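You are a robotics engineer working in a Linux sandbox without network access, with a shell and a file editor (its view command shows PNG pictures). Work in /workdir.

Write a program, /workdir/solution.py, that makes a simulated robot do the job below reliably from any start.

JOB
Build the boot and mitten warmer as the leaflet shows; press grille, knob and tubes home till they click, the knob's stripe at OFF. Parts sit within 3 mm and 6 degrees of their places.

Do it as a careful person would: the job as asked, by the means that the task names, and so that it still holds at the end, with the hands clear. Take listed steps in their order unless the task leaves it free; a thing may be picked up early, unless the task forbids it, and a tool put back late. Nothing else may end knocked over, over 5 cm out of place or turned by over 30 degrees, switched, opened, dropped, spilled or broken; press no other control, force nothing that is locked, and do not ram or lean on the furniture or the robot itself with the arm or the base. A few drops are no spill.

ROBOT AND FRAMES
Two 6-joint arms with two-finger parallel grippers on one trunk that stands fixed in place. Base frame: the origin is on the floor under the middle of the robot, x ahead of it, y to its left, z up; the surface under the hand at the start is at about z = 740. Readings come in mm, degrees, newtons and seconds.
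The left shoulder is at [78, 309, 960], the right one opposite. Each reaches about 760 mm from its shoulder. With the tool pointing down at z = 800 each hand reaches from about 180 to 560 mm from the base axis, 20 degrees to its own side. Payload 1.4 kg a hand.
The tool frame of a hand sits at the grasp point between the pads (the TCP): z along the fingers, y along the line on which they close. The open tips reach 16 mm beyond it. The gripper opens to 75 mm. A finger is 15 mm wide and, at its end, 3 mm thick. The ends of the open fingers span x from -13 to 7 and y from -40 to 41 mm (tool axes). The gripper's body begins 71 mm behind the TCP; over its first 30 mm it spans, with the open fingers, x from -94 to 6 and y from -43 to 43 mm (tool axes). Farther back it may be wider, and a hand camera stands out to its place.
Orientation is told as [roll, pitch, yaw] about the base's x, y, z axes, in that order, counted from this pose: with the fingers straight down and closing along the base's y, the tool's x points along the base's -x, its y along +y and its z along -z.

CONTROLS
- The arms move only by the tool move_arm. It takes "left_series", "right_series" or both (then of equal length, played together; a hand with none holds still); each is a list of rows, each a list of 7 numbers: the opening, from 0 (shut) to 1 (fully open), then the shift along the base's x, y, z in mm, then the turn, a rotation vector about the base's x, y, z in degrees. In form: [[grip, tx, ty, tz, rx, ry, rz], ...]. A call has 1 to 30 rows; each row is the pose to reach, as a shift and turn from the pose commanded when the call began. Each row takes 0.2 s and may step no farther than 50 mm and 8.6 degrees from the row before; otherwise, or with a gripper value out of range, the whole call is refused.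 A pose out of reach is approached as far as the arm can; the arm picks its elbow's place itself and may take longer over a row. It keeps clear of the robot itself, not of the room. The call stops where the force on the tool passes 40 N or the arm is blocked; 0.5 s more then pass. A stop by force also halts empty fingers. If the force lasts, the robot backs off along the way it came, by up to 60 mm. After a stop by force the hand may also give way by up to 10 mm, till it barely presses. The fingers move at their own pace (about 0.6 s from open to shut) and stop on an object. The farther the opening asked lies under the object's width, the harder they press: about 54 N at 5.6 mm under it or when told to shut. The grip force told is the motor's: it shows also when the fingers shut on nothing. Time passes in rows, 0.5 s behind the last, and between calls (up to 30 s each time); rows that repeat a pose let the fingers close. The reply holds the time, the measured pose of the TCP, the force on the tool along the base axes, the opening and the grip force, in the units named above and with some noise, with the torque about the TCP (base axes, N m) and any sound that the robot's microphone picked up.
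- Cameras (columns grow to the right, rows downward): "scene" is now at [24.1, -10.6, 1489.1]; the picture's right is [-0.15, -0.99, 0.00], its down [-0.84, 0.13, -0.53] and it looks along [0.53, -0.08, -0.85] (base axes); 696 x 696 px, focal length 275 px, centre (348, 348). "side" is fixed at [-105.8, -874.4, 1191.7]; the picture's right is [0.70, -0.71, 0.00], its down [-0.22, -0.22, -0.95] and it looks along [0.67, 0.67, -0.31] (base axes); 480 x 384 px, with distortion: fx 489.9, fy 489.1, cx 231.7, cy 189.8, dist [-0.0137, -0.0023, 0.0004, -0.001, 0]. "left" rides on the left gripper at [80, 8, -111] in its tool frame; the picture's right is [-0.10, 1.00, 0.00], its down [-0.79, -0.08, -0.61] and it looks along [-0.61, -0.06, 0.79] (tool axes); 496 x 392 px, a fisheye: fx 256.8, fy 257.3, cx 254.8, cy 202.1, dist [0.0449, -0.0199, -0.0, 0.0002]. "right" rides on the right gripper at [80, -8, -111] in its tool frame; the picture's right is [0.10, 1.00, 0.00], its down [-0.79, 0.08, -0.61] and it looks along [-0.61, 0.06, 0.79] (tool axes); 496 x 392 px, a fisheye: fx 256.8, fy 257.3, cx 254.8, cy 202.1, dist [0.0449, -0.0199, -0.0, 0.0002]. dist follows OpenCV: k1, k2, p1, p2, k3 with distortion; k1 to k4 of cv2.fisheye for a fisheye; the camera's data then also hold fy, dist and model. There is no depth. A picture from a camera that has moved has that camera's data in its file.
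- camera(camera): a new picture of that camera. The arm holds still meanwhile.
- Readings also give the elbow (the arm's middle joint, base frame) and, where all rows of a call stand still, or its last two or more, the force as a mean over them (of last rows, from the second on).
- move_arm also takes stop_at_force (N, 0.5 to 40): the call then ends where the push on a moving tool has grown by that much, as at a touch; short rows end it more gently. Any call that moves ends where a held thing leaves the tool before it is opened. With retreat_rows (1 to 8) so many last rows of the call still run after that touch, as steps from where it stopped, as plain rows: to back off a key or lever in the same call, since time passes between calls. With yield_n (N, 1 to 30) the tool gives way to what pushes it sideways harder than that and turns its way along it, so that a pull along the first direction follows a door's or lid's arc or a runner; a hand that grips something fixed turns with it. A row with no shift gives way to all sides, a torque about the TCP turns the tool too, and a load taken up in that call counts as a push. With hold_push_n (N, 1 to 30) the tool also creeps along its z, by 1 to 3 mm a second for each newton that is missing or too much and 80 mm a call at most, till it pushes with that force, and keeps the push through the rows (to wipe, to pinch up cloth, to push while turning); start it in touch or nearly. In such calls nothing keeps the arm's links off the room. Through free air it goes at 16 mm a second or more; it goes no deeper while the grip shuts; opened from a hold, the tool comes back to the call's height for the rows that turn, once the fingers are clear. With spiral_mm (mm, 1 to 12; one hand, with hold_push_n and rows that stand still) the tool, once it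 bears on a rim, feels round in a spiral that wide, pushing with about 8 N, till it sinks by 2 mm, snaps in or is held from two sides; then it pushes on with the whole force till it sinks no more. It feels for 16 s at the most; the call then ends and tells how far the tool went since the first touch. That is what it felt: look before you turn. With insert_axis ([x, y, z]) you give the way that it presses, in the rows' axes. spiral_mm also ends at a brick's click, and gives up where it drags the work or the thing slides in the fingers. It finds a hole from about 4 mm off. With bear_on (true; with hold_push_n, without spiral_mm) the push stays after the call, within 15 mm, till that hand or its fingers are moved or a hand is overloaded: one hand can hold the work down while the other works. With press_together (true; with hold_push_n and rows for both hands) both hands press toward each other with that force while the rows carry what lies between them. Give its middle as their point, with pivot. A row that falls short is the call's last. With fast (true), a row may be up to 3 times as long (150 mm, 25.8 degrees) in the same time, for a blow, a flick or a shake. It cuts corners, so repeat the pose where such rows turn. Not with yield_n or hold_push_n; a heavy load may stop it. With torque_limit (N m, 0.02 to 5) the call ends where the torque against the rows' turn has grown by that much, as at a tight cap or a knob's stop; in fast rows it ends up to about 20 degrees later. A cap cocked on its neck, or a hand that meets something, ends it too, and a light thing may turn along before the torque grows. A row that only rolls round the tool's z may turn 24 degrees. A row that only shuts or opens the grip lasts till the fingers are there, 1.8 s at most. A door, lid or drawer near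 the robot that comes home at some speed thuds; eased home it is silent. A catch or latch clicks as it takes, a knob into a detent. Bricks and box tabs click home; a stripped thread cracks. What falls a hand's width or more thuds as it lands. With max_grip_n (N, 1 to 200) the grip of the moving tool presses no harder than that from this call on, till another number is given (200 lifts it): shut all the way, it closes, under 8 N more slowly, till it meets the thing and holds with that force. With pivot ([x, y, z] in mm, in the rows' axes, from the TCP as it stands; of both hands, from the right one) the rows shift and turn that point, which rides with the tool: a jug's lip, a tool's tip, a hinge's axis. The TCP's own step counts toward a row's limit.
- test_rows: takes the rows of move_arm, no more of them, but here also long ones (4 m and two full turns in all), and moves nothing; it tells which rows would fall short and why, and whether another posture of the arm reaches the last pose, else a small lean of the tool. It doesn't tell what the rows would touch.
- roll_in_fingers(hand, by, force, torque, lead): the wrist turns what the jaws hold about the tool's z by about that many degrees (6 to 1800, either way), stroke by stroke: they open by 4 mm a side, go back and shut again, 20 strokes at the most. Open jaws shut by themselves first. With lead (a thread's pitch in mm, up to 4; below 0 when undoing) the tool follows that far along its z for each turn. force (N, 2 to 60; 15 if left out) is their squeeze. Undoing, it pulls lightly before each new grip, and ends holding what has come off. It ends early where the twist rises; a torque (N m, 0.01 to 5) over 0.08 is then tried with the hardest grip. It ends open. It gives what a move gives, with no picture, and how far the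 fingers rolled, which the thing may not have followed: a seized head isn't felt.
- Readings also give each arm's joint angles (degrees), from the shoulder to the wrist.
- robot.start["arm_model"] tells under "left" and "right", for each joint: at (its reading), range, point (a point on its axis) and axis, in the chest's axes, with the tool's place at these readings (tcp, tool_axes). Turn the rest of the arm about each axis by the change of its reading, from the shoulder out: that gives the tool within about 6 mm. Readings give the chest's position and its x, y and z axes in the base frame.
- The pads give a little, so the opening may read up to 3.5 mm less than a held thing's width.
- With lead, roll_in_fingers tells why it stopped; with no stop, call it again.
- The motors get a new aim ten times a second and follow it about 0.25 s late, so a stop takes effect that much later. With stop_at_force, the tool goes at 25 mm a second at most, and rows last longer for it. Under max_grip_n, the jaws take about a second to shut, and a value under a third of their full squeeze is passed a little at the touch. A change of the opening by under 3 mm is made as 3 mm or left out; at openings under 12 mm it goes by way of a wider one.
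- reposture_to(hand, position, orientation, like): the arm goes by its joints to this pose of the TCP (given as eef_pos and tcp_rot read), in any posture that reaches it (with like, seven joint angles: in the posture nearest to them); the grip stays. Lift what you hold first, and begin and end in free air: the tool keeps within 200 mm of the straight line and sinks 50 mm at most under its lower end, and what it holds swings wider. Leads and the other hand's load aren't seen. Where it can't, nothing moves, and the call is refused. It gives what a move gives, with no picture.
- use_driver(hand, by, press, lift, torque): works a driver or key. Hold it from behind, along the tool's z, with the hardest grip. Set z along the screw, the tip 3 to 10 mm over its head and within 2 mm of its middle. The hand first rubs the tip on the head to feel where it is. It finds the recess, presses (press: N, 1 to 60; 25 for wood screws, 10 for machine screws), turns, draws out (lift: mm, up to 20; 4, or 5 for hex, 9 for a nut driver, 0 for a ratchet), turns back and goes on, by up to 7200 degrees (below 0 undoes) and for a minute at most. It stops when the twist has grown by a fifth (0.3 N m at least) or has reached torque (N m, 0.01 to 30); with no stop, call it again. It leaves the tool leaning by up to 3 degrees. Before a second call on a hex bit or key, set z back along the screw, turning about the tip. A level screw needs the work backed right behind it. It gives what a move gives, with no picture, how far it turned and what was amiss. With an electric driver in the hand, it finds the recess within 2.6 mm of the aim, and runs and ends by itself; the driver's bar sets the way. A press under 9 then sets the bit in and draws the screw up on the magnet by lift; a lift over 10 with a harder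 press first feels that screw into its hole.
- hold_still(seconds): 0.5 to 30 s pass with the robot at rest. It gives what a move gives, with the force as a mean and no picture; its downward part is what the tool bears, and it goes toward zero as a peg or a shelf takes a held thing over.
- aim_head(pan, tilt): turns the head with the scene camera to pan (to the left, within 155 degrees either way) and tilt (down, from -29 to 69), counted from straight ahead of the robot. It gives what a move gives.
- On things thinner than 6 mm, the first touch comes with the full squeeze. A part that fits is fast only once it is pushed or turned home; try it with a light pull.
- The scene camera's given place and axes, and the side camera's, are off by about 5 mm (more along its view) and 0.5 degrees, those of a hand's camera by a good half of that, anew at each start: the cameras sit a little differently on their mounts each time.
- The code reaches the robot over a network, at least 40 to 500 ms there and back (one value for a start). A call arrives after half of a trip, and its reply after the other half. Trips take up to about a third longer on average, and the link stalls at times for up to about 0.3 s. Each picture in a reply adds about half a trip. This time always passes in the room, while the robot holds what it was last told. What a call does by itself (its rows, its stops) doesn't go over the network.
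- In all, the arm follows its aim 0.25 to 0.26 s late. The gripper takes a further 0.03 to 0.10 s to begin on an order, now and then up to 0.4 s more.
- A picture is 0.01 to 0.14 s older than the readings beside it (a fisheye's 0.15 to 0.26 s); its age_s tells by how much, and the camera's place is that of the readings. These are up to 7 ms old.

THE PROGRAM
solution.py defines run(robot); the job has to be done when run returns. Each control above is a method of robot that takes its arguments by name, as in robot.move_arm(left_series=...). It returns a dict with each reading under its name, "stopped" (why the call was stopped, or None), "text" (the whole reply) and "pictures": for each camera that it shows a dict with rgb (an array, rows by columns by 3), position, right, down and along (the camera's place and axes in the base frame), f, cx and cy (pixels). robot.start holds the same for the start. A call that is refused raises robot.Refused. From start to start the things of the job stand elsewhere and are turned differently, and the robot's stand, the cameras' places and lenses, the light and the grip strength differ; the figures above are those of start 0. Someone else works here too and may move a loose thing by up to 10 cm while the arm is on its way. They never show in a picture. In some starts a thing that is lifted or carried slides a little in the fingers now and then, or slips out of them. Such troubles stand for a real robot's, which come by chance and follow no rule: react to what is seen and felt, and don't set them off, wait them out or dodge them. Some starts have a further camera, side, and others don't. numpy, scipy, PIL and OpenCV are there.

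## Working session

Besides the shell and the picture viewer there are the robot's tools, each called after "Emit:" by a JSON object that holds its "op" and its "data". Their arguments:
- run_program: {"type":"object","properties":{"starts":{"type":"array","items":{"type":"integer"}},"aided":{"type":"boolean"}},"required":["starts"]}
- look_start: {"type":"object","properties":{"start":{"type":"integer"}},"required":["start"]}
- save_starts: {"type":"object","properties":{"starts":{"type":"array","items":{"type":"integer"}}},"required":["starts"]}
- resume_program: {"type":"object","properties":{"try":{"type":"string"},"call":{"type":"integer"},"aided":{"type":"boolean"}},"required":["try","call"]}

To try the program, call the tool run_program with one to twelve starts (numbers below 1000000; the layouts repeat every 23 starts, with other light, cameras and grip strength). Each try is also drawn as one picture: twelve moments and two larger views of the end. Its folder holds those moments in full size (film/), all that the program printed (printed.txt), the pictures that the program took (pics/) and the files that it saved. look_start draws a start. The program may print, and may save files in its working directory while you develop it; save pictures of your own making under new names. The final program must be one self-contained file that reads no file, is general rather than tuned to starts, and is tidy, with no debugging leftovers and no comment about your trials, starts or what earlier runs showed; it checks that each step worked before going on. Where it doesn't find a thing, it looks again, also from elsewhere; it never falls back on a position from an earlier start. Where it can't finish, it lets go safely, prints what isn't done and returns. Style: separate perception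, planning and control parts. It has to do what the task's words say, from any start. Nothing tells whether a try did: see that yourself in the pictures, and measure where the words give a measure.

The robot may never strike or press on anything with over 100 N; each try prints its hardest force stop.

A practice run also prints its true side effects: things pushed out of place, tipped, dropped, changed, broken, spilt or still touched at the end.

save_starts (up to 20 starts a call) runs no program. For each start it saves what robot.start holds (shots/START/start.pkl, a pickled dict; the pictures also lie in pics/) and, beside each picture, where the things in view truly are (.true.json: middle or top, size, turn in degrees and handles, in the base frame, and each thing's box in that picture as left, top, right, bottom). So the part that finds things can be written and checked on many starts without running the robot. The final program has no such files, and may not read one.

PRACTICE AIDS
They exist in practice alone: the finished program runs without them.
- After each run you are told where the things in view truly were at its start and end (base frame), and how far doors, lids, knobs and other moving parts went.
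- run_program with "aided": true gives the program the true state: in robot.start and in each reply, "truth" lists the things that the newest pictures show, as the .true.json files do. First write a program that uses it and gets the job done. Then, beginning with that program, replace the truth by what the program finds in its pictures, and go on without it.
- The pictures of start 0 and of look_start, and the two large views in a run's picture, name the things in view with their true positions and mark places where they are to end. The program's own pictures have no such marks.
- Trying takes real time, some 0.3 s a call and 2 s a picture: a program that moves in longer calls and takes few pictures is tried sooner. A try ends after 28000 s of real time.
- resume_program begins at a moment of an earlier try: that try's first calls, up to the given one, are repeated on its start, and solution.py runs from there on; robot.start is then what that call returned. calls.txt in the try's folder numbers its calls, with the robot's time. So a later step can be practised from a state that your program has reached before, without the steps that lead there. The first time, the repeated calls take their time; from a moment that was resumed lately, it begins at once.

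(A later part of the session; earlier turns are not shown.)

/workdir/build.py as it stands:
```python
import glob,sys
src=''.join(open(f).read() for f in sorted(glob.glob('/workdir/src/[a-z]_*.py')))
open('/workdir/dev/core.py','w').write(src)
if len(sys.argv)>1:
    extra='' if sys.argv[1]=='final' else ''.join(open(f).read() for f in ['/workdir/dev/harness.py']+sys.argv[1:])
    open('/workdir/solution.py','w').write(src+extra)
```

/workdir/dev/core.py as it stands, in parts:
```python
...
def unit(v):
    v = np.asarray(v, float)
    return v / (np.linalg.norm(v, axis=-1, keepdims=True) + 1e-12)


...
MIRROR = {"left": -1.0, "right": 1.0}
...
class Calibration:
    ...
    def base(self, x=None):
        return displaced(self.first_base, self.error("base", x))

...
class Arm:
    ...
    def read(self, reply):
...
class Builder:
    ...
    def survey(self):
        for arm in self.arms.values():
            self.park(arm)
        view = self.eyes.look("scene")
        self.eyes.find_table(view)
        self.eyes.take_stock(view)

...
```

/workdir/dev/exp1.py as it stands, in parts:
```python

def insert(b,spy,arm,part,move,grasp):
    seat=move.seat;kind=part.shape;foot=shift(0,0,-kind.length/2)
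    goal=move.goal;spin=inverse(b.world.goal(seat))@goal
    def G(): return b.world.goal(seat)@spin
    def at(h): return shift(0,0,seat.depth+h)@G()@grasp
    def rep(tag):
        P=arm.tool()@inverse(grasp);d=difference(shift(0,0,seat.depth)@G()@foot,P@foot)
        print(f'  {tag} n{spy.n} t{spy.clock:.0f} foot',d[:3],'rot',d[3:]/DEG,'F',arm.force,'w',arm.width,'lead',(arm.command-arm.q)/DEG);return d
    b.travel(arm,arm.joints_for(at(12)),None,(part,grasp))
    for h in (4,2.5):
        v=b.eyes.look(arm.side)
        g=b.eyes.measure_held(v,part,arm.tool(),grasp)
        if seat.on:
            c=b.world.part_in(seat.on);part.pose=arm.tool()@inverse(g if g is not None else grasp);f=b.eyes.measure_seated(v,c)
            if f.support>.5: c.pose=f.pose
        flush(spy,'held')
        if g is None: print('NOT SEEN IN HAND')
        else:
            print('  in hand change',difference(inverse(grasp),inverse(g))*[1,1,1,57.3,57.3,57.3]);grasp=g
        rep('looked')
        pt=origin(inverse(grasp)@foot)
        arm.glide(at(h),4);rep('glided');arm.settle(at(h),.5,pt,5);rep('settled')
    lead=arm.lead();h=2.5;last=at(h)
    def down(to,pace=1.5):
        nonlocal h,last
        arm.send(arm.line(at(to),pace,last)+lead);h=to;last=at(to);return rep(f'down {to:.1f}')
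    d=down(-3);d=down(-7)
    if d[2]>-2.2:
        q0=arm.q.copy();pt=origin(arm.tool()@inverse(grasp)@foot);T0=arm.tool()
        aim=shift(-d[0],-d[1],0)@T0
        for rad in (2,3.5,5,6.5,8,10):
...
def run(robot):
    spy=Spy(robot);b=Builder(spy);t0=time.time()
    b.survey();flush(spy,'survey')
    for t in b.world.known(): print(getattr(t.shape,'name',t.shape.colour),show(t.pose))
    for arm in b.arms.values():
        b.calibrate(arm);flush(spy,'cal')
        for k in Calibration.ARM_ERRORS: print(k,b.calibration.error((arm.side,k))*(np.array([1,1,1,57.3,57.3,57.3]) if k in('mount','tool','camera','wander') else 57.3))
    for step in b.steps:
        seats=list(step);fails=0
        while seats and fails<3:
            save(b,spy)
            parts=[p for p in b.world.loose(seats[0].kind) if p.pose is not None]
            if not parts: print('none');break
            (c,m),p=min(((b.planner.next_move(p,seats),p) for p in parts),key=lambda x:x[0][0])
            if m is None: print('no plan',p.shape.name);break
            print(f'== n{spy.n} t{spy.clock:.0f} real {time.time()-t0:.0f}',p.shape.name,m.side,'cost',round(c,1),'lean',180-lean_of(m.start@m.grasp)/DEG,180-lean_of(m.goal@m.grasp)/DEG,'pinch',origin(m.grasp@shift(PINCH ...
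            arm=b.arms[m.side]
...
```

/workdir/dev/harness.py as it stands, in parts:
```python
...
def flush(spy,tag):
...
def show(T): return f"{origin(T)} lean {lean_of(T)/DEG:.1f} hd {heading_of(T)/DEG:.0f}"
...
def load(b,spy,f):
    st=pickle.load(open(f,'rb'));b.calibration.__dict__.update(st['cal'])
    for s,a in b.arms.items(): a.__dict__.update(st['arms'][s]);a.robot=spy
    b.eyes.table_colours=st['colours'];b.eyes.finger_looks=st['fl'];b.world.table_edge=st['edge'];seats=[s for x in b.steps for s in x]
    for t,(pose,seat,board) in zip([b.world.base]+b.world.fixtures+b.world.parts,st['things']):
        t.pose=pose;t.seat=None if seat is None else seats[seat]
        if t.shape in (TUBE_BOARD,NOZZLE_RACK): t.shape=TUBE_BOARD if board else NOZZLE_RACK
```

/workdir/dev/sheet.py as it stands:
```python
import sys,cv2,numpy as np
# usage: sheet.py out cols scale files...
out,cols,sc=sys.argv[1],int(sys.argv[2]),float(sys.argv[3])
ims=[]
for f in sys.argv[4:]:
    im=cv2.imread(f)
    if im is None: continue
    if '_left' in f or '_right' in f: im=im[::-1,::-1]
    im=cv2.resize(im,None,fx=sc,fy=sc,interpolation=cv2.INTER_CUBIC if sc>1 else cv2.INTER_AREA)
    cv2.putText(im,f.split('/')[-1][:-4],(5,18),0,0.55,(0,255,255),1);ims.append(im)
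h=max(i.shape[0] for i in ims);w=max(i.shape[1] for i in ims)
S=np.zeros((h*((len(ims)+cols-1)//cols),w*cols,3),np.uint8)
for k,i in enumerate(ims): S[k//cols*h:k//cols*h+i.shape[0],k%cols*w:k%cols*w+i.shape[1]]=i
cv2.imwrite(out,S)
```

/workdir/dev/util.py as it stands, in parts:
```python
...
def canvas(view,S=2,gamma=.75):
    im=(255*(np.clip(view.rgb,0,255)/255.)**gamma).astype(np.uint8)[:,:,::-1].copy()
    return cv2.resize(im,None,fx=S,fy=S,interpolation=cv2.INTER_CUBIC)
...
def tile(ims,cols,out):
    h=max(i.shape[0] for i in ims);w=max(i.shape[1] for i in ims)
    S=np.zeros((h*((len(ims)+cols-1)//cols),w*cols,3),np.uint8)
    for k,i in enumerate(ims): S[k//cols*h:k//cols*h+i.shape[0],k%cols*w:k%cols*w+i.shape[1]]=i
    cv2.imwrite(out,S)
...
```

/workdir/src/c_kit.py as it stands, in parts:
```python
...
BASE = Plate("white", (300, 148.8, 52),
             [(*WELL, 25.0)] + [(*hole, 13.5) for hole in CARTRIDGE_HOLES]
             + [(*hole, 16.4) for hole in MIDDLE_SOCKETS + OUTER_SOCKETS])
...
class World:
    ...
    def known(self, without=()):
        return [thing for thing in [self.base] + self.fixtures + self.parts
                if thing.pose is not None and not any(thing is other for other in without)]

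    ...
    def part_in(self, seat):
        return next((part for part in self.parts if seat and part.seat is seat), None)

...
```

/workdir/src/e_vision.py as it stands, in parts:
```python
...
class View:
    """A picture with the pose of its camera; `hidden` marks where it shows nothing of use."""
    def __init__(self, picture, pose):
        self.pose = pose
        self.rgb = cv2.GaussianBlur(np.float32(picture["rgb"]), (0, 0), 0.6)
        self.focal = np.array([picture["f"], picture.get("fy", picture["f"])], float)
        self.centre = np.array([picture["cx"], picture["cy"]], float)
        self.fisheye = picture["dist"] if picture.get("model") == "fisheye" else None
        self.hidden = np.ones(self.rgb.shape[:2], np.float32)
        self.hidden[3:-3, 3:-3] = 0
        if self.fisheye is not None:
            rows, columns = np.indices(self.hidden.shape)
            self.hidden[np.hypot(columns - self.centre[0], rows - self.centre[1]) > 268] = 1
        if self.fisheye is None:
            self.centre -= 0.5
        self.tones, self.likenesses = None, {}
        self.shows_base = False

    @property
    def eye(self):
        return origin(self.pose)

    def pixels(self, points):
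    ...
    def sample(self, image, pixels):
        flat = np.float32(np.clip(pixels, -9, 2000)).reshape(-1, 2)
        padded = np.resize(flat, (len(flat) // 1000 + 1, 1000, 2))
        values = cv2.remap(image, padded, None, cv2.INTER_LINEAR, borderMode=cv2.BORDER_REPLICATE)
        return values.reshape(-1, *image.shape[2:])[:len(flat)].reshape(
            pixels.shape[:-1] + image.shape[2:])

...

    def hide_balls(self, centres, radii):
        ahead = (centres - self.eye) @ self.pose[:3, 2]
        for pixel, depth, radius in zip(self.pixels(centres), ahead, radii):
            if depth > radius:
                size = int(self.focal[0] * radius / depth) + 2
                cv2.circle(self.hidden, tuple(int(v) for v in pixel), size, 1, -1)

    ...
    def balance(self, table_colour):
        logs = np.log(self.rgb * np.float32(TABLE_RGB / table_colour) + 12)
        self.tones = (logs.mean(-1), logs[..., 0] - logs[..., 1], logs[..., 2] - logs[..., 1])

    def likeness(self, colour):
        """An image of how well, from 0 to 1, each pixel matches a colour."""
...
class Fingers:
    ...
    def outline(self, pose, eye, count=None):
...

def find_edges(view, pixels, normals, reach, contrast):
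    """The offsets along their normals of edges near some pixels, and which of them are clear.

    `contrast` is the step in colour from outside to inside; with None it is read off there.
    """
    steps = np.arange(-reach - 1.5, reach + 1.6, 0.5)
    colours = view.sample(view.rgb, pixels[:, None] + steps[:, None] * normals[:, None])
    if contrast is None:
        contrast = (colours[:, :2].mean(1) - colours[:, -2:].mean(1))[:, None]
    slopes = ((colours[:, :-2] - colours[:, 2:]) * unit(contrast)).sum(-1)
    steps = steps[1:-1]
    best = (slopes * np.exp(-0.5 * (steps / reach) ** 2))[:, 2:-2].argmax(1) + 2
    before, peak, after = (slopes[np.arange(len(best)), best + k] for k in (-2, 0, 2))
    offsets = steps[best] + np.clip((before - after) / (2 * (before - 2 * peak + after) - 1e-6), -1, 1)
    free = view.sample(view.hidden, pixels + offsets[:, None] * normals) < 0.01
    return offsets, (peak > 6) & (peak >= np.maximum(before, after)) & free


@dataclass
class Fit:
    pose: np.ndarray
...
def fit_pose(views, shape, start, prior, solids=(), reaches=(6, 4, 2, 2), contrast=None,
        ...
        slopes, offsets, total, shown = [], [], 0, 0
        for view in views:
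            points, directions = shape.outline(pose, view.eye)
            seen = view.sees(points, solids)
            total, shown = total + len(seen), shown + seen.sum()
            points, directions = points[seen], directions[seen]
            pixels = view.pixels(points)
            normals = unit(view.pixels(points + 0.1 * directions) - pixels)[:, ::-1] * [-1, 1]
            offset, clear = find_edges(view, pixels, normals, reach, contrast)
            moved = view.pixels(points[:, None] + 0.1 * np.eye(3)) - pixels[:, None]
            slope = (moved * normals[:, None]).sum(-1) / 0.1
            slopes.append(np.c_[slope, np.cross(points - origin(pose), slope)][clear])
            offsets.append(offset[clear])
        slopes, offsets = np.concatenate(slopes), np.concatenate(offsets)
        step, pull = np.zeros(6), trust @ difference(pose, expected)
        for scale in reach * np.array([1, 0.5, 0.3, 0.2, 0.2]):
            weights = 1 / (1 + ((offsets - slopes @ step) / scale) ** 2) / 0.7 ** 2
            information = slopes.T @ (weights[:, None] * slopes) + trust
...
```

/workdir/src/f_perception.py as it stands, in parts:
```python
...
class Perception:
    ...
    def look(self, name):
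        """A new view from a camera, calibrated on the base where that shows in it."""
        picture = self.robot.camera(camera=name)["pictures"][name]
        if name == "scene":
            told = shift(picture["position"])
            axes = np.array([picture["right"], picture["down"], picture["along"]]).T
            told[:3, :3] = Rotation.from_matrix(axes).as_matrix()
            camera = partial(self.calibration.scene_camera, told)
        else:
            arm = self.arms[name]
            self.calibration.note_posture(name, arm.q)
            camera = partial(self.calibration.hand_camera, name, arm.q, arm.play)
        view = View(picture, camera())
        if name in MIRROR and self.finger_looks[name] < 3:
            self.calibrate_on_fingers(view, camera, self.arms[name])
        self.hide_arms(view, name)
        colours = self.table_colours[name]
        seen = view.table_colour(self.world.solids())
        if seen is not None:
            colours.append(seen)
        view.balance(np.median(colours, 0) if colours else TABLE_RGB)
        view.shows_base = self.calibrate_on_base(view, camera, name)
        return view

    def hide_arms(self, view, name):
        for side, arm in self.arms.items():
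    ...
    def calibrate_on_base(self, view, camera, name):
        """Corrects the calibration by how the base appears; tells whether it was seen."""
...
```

```bash
cd /workdir; cat runs/009_start21/printed.txt | tail -70; ls view | head -80; python dev/sheet.py view/a.png 2 0.8 runs/009_start21/v036_0_pick.jpg runs/009_start21/v038_0_held.jpg runs/009_start21/v044_0_held.jpg runs/009_start21/v003_0_survey.jpg
```

```text
cartridge [ 400.1 -290.9  759.9] lean 0.2 hd 0
short tube [496.8 264.1 759.2] lean 90.4 hd -39
short tube [625.2 206.8 759.4] lean 90.0 hd -59
mitten nozzle [ 623.2 -361.2  779. ] lean 0.1 hd 0
mitten nozzle [ 450.5 -219.8  779. ] lean 0.2 hd 0
long tube [703.2 355.3 759.5] lean 91.3 hd -107
long tube [381.5 452.4 759.8] lean 90.9 hd -90
boot nozzle [ 401.4 -460.8  773.9] lean 0.1 hd 0
boot nozzle [ 501.1 -436.5  774. ] lean 0.1 hd 0
   fit Fingers sup 0.98 vis 1.00 moved [ 2.5 -3.2 -3.4 -0.1  0.1 -0.1]
   fit Plate sup 0.99 vis 0.98 moved [ 3.4  0.6 -2.9 -2.4 -0.1 -1.1]
   fit Fingers sup 0.75 vis 1.00 moved [-0.1 -0.2 -0.1 -0.   0.1 -0. ]
   fit Plate sup 0.99 vis 1.00 moved [-0.8 -3.2 -0.4  1.  -1.6 -0.5]
   fit Fingers sup 0.98 vis 1.00 moved [ 0.1  0.  -0.1  0.2  0.1  0. ]
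   fit Plate sup 0.99 vis 0.97 moved [ 3.3 -1.6  0.6  0.1 -0.1 -0. ]
   fit Plate sup 0.99 vis 0.88 moved [-2.2 -2.6 -1.9 -0.5  0.4 -0.2]
   fit Plate sup 0.91 vis 0.81 moved [ 0.2  0.8 -0.3  0.1 -0.1 -0.1]
mount [-9.1 -1.1 -1.4  0.3  0.  -0.2]
offset [ 0.5 -0.7 -0.5 -2.2  0.4 -0.7]
sag [0.  0.  0.  0.1 0.  0. ]
play [ 0.   0.  -0.  -0.1  0.  -0. ]
tool [ 1.4 -0.3 -1.6 -0.1 -0.   0. ]
camera [ 0.2  0.4 -5.3 -0.   0.2  0.1]
wander [-0.1 -0.  -0.1  0.  -0.  -0.1]
   fit Fingers sup 0.99 vis 1.00 moved [ 3.8  0.4 -4.3 -0.1  0.3 -0.2]
   fit Plate sup 0.99 vis 0.96 moved [ 1.3  4.1 -3.  -0.5  0.6  0.1]
   fit Fingers sup 0.84 vis 1.00 moved [-0.1  0.3 -0.2 -0.1  0.   0.1]
   fit Plate sup 0.98 vis 1.00 moved [ 0.1  3.6 -0.6  0.2 -1.  -0.3]
   fit Fingers sup 1.00 vis 1.00 moved [-0.1  0.1 -0.1  0.1  0.  -0.2]
   fit Plate sup 0.98 vis 0.92 moved [ 1.6  2.5  3.4  0.3 -0.3 -0. ]
   fit Plate sup 0.98 vis 0.97 moved [0.3 1.6 0.2 0.4 0.2 0.1]
   fit Plate sup 0.92 vis 0.86 moved [ 0.3  0.1  0.9  0.2 -0.1  0.1]
mount [-3.4 -0.5 -1.5 -0.2 -1.  -0.3]
offset [-0.3  0.6  0.1  0.3 -0.5 -1.3]
sag [ 0.  -0.  -0.   0.1  0.   0. ]
play [ 0. -0.  0.  0.  0.  0.]
tool [ 1.4 -0.3 -1.5  0.1 -0.2 -0. ]
camera [ 2.1  1.3 -5.  -0.2  0.1 -0.2]
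wander [-0.1  0.1  0.1 -0.   0.1  0. ]
== n24 t52 real 64 impeller left cost 3.2 lean 0.031231489516386546 0.0 pinch [ 0.  0. 10.] (-95.8, -34.15)
   fit Plate sup 1.00 vis 0.21 moved [ 1.5 -1.9  0.7  0.3  0.1 -0. ]
   fit impeller sup 0.82 vis 1.00 moved [ 1.4 -0.  -0.9 -0.1  0.1  0. ]
  width 12.4 part [363.9 241.4 752.1] lean 0.1 hd 68
   fit Plate sup 0.92 vis 0.61 moved [-1.4 -0.9 -0.5  0.4  0.  -0.1]
   fit impeller sup 0.88 vis 0.74 moved [-0.3 -0.1  0.8 -2.2  1.3  0. ]
  in hand change [ 0.2  0.2 -0.8 -0.   2.6 -0. ]
  looked n38 t73 foot [ 1.4  1.5 12.3] rot [-2.3  1.1  0.4] F [-9.2  4.5 -0.3] w 12.4 lead [-0.   0.1 -0.3  0.3 -0.2 -0.1]
  glided n39 t75 foot [-0.9  0.2  5.1] rot [-0.5  0.4 -0.2] F [ 4.  -1.7  1. ] w 12.4 lead [ 0.2  0.1 -0.1  0.1  0.4  0.3]
  settled n43 t78 foot [ 0.3 -0.2  4.3] rot [ 0.1 -0.1  0.1] F [ 0.  -0.1  0.4] w 12.4 lead [ 0.   0.3 -0.1  0.1  0.1 -0. ]
   fit Plate sup 0.91 vis 0.60 moved [ 0.   0.5  0.1  0.1 -0.1  0. ]
   fit impeller sup 0.97 vis 0.76 moved [-5.1 -6.5  9.3 -3.6  2.3 -0. ]
  in hand change [ 7.7  1.2 -9.7 -0.2  4.3 -0. ]
  looked n44 t78 foot [-5.4 -8.  13.4] rot [-3.6  2.1  0.1] F [ 0.  -0.1  0.4] w 12.4 lead [ 0.   0.3 -0.1  0.1  0.1 -0. ]
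  glided n45 t80 foot [-3.5 -4.8  4.5] rot [-1.3  0.6 -0.2] F [-0.2 -0.3  1.2] w 12.4 lead [-0.1  0.7 -0.5  0.   1.5  0. ]
  settled n50 t85 foot [-2.2 -4.4  4. ] rot [-0.6  0.5 -0.3] F [-3.8 -4.   3.3] w 12.4 lead [-1.4  0.9  0.3 -1.9  4.5 -0.1]
  down -3.0 n51 t86 foot [-3.8 -5.6  3.8] rot [-1.4  0.7 -0.4] F [-0.9 -2.9  5.6] w 12.4 lead [-0.8  1.5  0.6 -1.8  2.4  0.1]
  down -7.0 n52 t88 foot [-3.7 -5.6  3.9] rot [-1.5  0.8 -0.4] F [-2.  -2.   6.5] w 12.4 lead [-0.9  1.8  1.  -2.7  2.5  0.1]
  spiral 2 n53 t89 foot [-4.5 -5.5  4.5] rot [-2.6  1.3 -0.8] F [-3.7  0.7  4.8] w 12.4 lead [-0.3  0.9  0.7 -0.4  2.1  0.2]
  spiral 2 n54 t91 foot [-3.4 -5.5  4.7] rot [-2.5  1.5 -1. ] F [-1.9 -2.1  3.1] w 12.4 lead [-0.4  1.2  0.1 -0.6  2.2  0.2]
  spiral 3.5 n55 t93 foot [-4.4 -5.6  4.6] rot [-2.8  1.1 -1.1] F [ 6.2 -2.7  5.2] w 12.4 lead [-0.2  0.8  0.8 -0.1  2.3  0.5]
  spiral 3.5 n56 t94 foot [-3.2 -5.6  4.5] rot [-2.6  1.7 -1.1] F [-2.7 -1.7  3.4] w 12.4 lead [-0.4  1.3 -0.1 -0.6  2.4  0.3]
  spiral 5 n57 t96 foot [-4.3 -5.4  4.5] rot [-3.   0.9 -1.1] F [ 1.4 -0.6  3.9] w 12.4 lead [-0.   0.8  0.8  0.2  2.5  0.7]
  spiral 5 n58 t98 foot [-3.1 -5.5  4.6] rot [-2.5  2.1 -1. ] F [-7.8  0.7  1.3] w 12.4 lead [-0.5  1.2  0.1 -1.1  2.4  0.1]
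  spiral 6.5 n59 t100 foot [-5.  -6.2  4.6] rot [-3.4  0.8 -0.9] F [ 2.  -1.2  4.2] w 12.4 lead [0.1 0.7 0.9 0.3 2.8 0.6]
  spiral 6.5 n60 t101 foot [-2.6 -4.9  4.7] rot [-2.1  2.3 -1.2] F [-2.2 -2.4  3.1] w 12.4 lead [-0.6  1.2  0.2 -1.4  2.2  0.2]
  spiral 8 n61 t103 foot [-5.2 -6.3  4.8] rot [-3.4  0.6 -0.8] F [ 7.1 -1.8  3.3] w 12.4 lead [0.  0.7 1.  0.4 2.7 0.5]
  spiral 8 n62 t105 foot [-2.1 -4.3  4.6] rot [-1.7  2.4 -1.1] F [-3.5 -0.8  3.3] w 12.4 lead [-0.7  1.2  0.2 -1.6  1.8  0.1]
  spiral 10 n63 t106 foot [-5.6 -6.4  4.7] rot [-3.7  0.3 -0.9] F [ 9.2 -3.6  2. ] w 12.4 lead [0.4 0.7 0.9 0.8 2.8 0.7]
  spiral 10 n64 t108 foot [-2.5 -4.7  4.5] rot [-1.9  2.7 -1.2] F [-4.6 -1.3  2.8] w 12.4 lead [-0.8  1.4 -0.2 -1.6  2.1  0.1]
NOT IN
a.png
b.png
m0.png
m1.png
s0.png
s1.png
s10.png
s11.png
s12.png
s13.png
s14.png
s15.png
s16.png
s17.png
s18.png
s19.png
s2.png
s20.png
s21.png
s22.png
s3.png
s4.png
s5.png
s6.png
s7.png
s8.png
s9.png
```

View /workdir/start0/pics/000_scene.png

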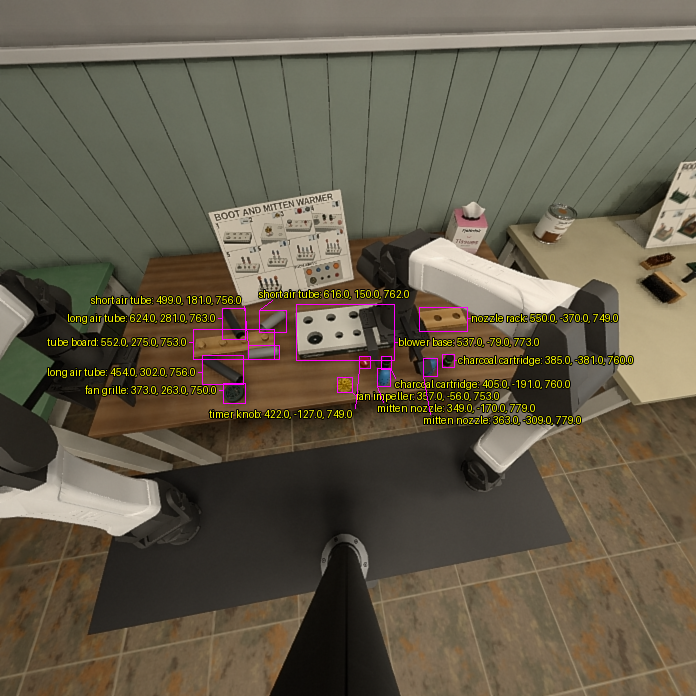

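View /workdir/view/a.png

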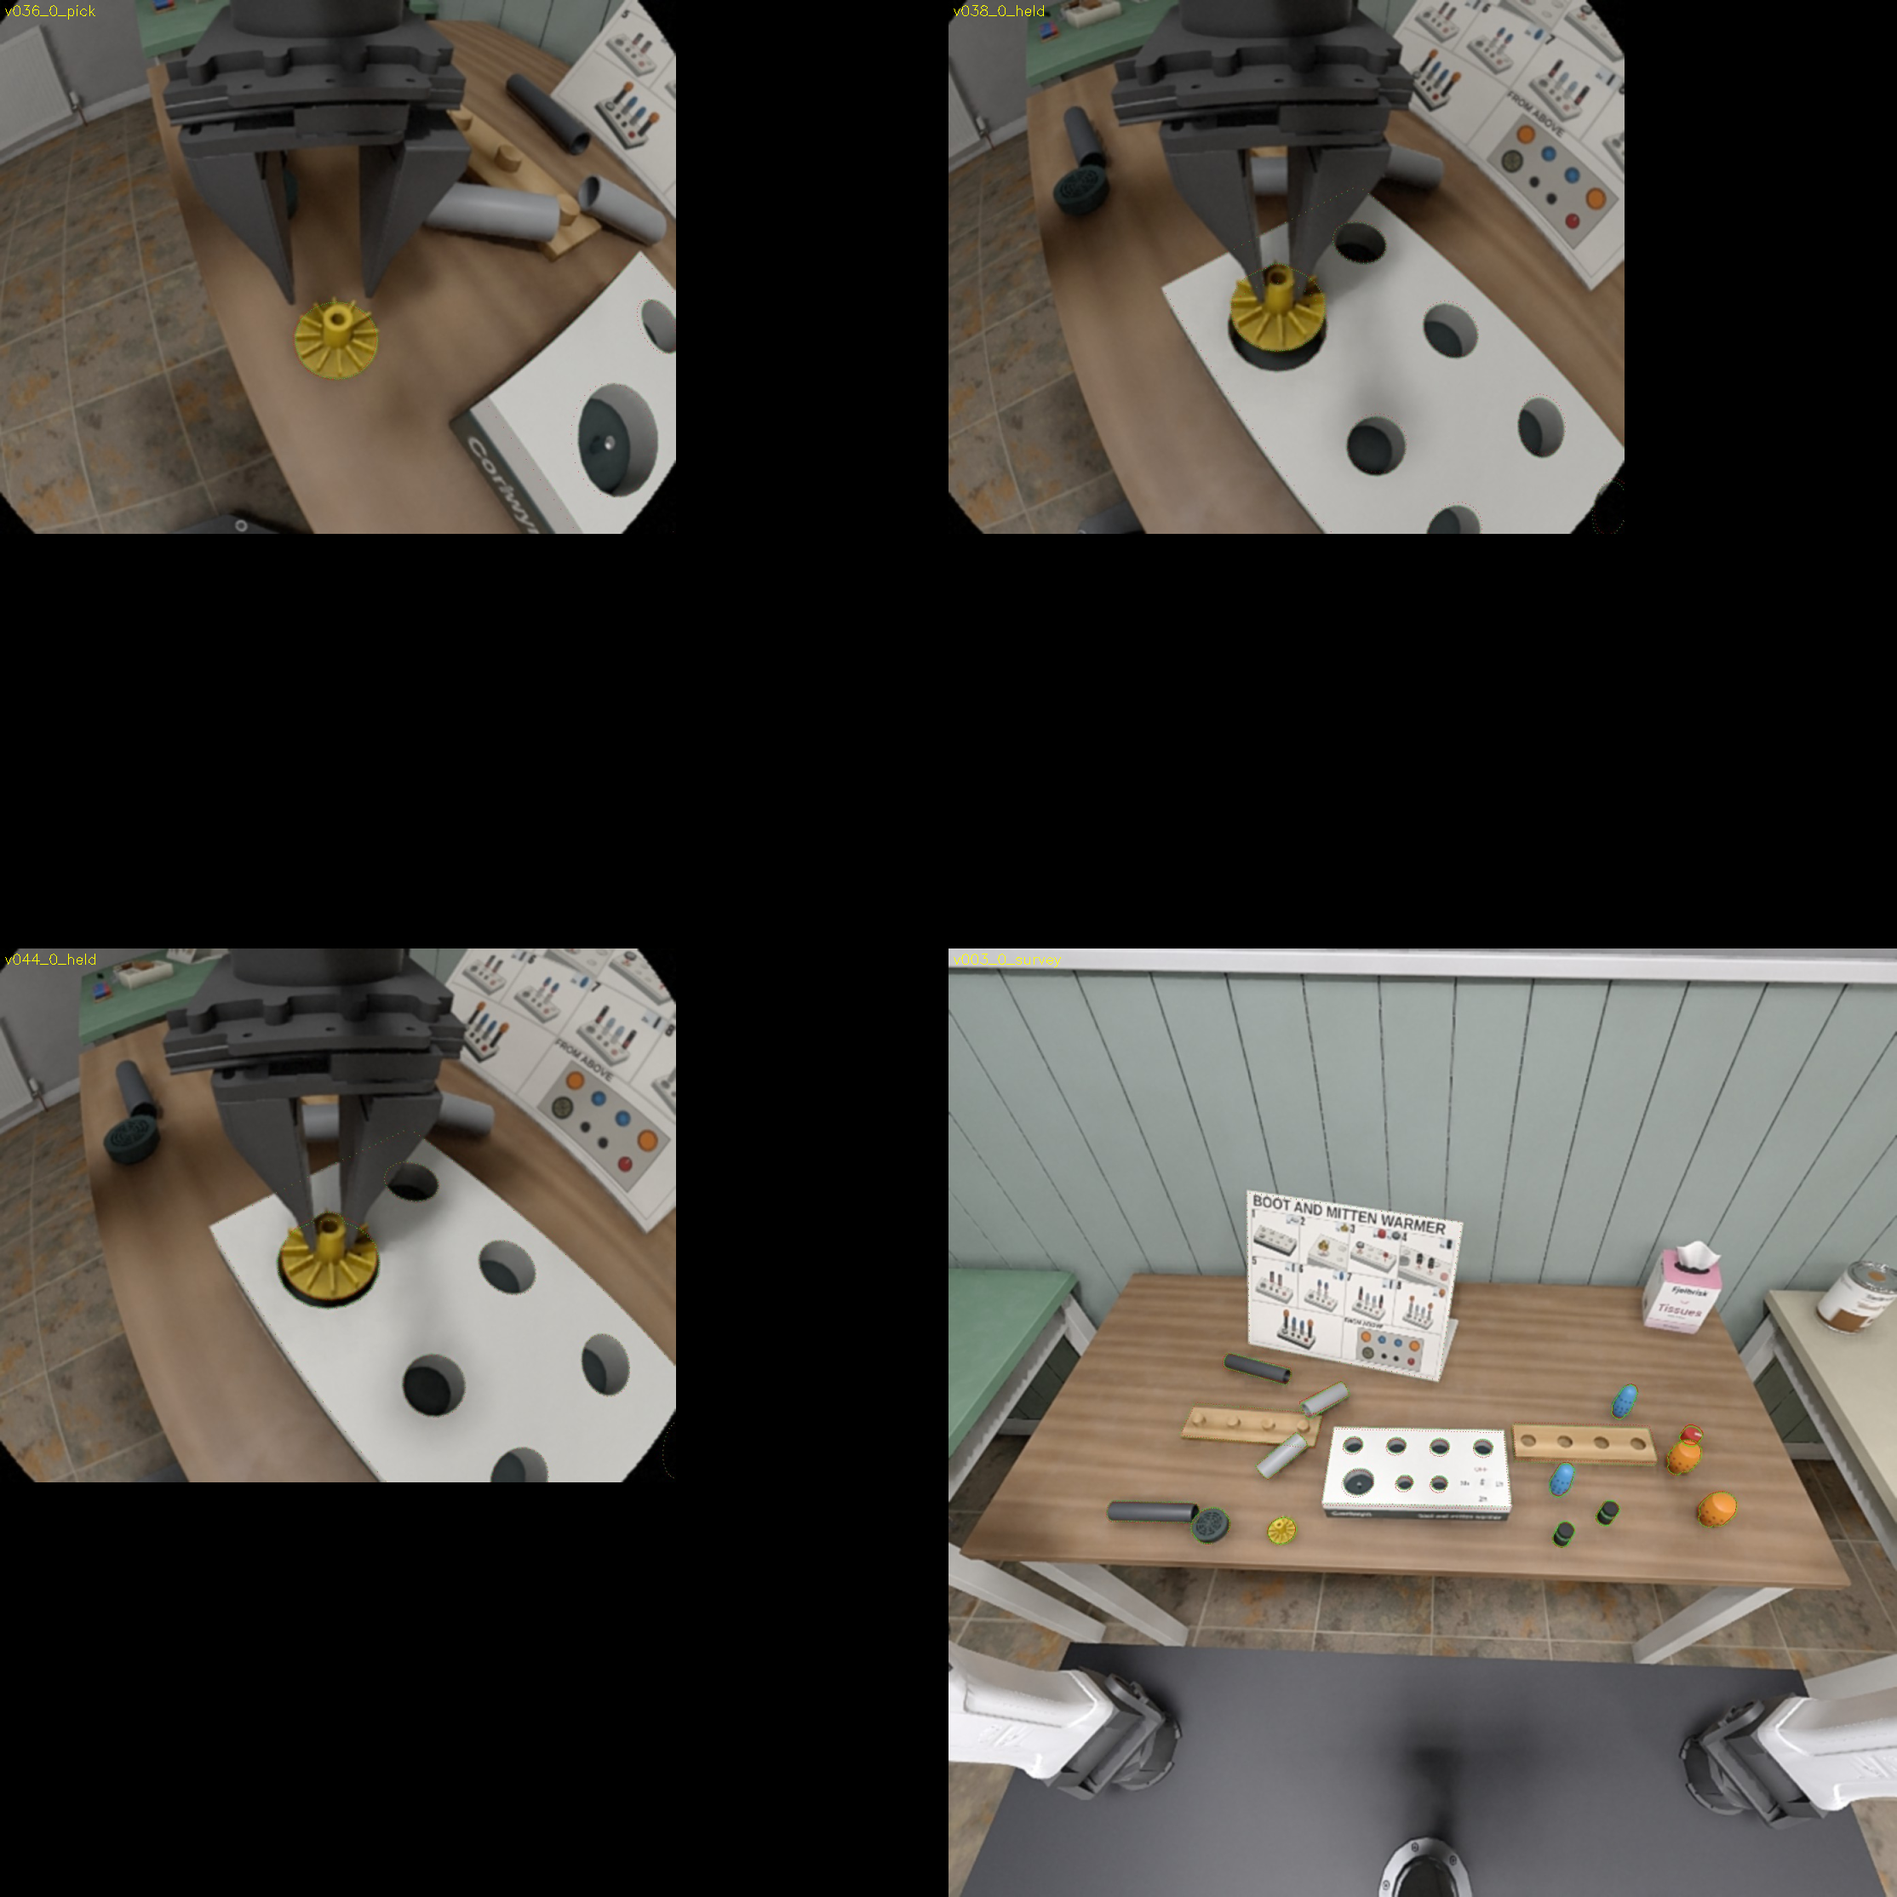

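```bash
cd /workdir; cat >> dev/util.py <<'E'
def calls(run):
    f=open(f'/workdir/runs/{run}/calls.pkl','rb');out=[]
    while True:
        try: out.append(pickle.load(f))
        except EOFError: return out
E
cat > /tmp/l.py <<'E'
import sys; sys.path.insert(0,'/workdir/dev')
from util import *
ims=[]
PAL={'grey':(200,200,200),'dark':(255,0,255),'teal':(128,128,0),'blue':(255,100,0),'red':(0,0,255),'orange':(0,140,255),'yellow':(0,255,255)}
for run,ks in (('009_start21',(1,7,11)),('009_start4',(2,8,11))):
    C=calls(run);pics=[(n,kw['camera'],r) for n,(name,kw,r) in enumerate(C) if name=='camera']
    st=pickle.load(open(glob.glob(f'/workdir/runs/{run}/state*.pkl')[0],'rb'))
    for k in ks:
        n,cam,r=pics[k];v=View(r['pictures'][cam],np.eye(4));v.balance(np.median(st['colours'][cam],0))
        lab=np.zeros(v.rgb.shape,np.float32)
        for c,col in PAL.items(): lab=np.where((v.likeness(c)>.5)[...,None],np.float32(col),lab)
        ims+=[canvas(v,1)[::-1,::-1],lab.astype(np.uint8)[::-1,::-1]]
tile(ims,4,'/workdir/view/a.png')
E
python /tmp/l.py
```

```text
(no output)
```

View /workdir/view/a.png

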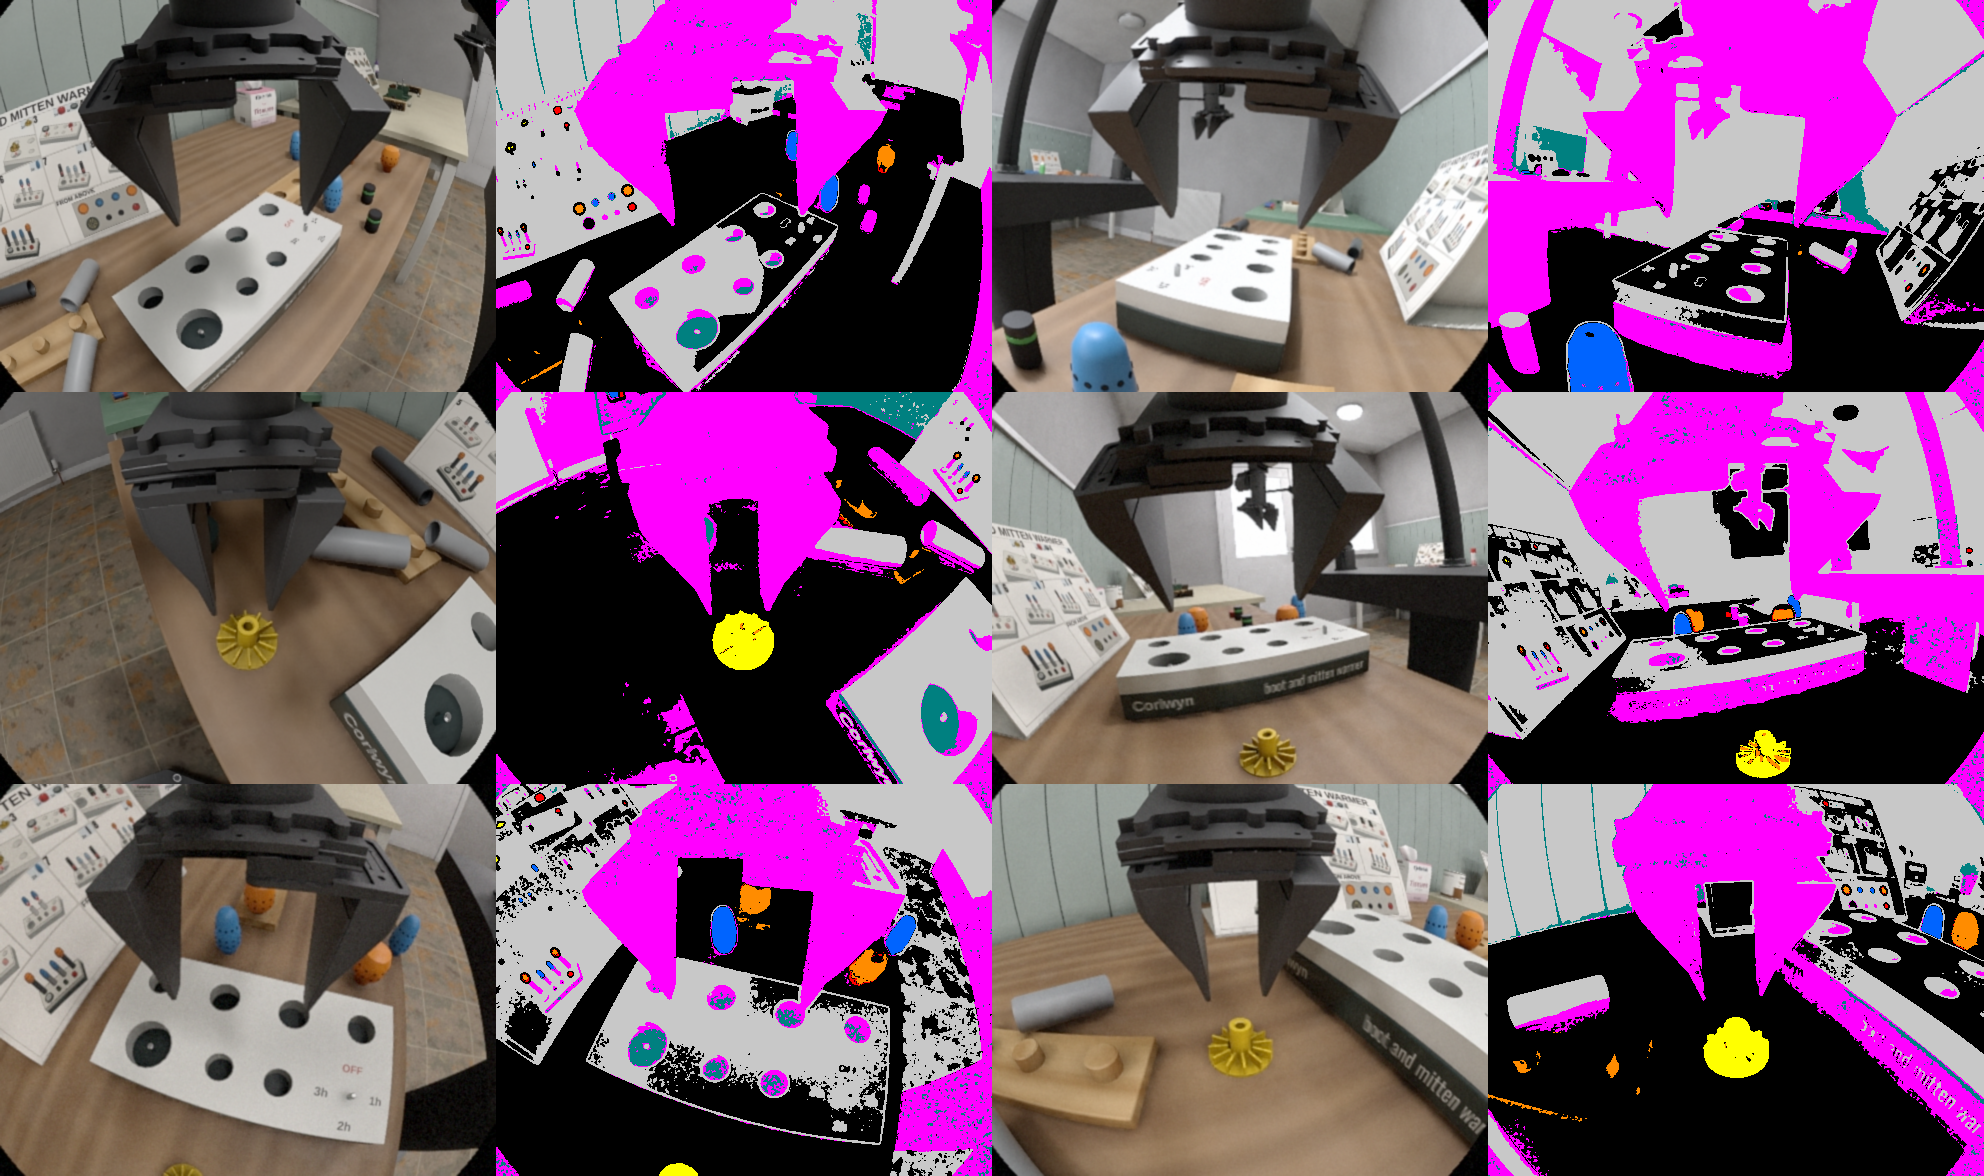

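```bash
cd /workdir; python - <<'E'
import re
s=open('src/e_vision.py').read()
old=s[s.index('def find_edges'):s.index('@dataclass\nclass Fit')]
new='''def find_edges(view, pixels, normals, reach, inside):
    """The offsets along their normals of edges near some pixels, and which of them are clear.

    `inside` names the colour within the outline, or is the step in colour that leads into it.
    """
    steps = np.arange(-reach - 1.5, reach + 1.6, 0.5)
    probes = pixels[:, None] + steps[:, None] * normals[:, None]
    colours = view.sample(view.rgb, probes)
    slopes = colours[:, :-2] - colours[:, 2:]
    steps, probes = steps[1:-1], probes[:, 1:-1]
    appeal = np.exp(-0.5 * (steps / reach) ** 2)
    if isinstance(inside, str):
        slopes = np.linalg.norm(slopes, axis=-1)
        inner, outer = (view.sample(view.likeness(inside), probes + way * normals[:, None])
                        for way in (-2, 2))
        appeal = appeal * (0.15 + inner) * (1.25 - outer) * (1 - view.sample(view.rims, probes))
    else:
        slopes = slopes @ unit(inside)
    peaks = np.zeros(slopes.shape, bool)
    peaks[:, 2:-2] = slopes[:, 2:-2] >= np.maximum(slopes[:, 1:-3], slopes[:, 3:-1])
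    scores = slopes * appeal * (peaks & (slopes > 6))
    best = scores.argmax(1).clip(2)
    before, peak, after = (slopes[np.arange(len(best)), best + k] for k in (-2, 0, 2))
    offsets = steps[best] + np.clip((before - after) / (2 * (before - 2 * peak + after) - 1e-6), -1, 1)
    free = view.sample(view.hidden, pixels + offsets[:, None] * normals) < 0.01
    return offsets, (scores.max(1, initial=0) > 0.5) & free


'''
s=s.replace(old,new)
s=s.replace("offset, clear = find_edges(view, pixels, normals, reach, contrast)","offset, clear = find_edges(view, pixels, normals, reach,\n                                       shape.colour if contrast is None else contrast)")
s=s.replace("        self.shows_base = False\n","        self.rims = np.zeros_like(self.hidden)          # marks the edges of the base's top\n        self.shows_base = False\n")
s=s.replace('''    def hide_balls(self''','''    def mark_rims(self, points, directions):
        ends = np.int32(np.round(self.pixels(points[:, None] + directions[:, None] * [[-2.5], [2.5]])))
        cv2.polylines(self.rims, list(ends), False, 1, 3)

    def hide_balls(self''')
open('src/e_vision.py','w').write(s)
s=open('src/f_perception.py').read()
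s=s.replace('''        view.shows_base = self.calibrate_on_base(view, camera, name)
''','''        view.shows_base = self.calibrate_on_base(view, camera, name)
        if view.shows_base and name in MIRROR:
            view.mark_rims(*BASE.outline(self.world.base.pose, view.eye))
''')
open('src/f_perception.py','w').write(s)
s=open('dev/exp1.py').read()
s=s.replace('''    b.survey();flush(spy,'survey')
    for t in b.world.known(): print(getattr(t.shape,'name',t.shape.colour),show(t.pose))
    for arm in b.arms.values():
''','''    if RESUME: load(b,spy,RESUME)
    else: b.survey();flush(spy,'survey')
    for t in b.world.known(): print(getattr(t.shape,'name',t.shape.colour),show(t.pose))
    for arm in b.arms.values() if not RESUME else ():
''').replace("def insert(","RESUME=None\ndef insert(",1).replace("seats=list(step);fails=0","seats=[s for s in step if not b.world.part_in(s)];fails=0")
s=s.replace("for h in (4,2.5):","for h in (7,3.5):").replace("h=2.5;last","h=3.5;last")
open('dev/exp1.py','w').write(s)
E
python build.py dev/exp1.py; python /tmp/s.py 0 3 15 2>&1 | tail -50
```

```text
0 8s True impe:3 gril:1 knob:2/56 cart:8 cart:953!!! shor:1/0 shor:2/11 mitt:3 mitt:- long:1/1 long:15/8!!! boot:- boot:- bloc:2 bloc:-
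3 7s True impe:3 gril:3 knob:8/96 cart:2 cart:5 shor:3/2 shor:3/2 mitt:3 mitt:11 long:10/1 long:0/1 boot:3 boot:- bloc:4 bloc:75!!!
15 8s True impe:3 gril:2 knob:2/88 cart:3 cart:2 shor:1000/66!!! shor:6/0 mitt:1 mitt:1 long:8/0 long:1/10 boot:2 boot:3 bloc:11 bloc:5
```

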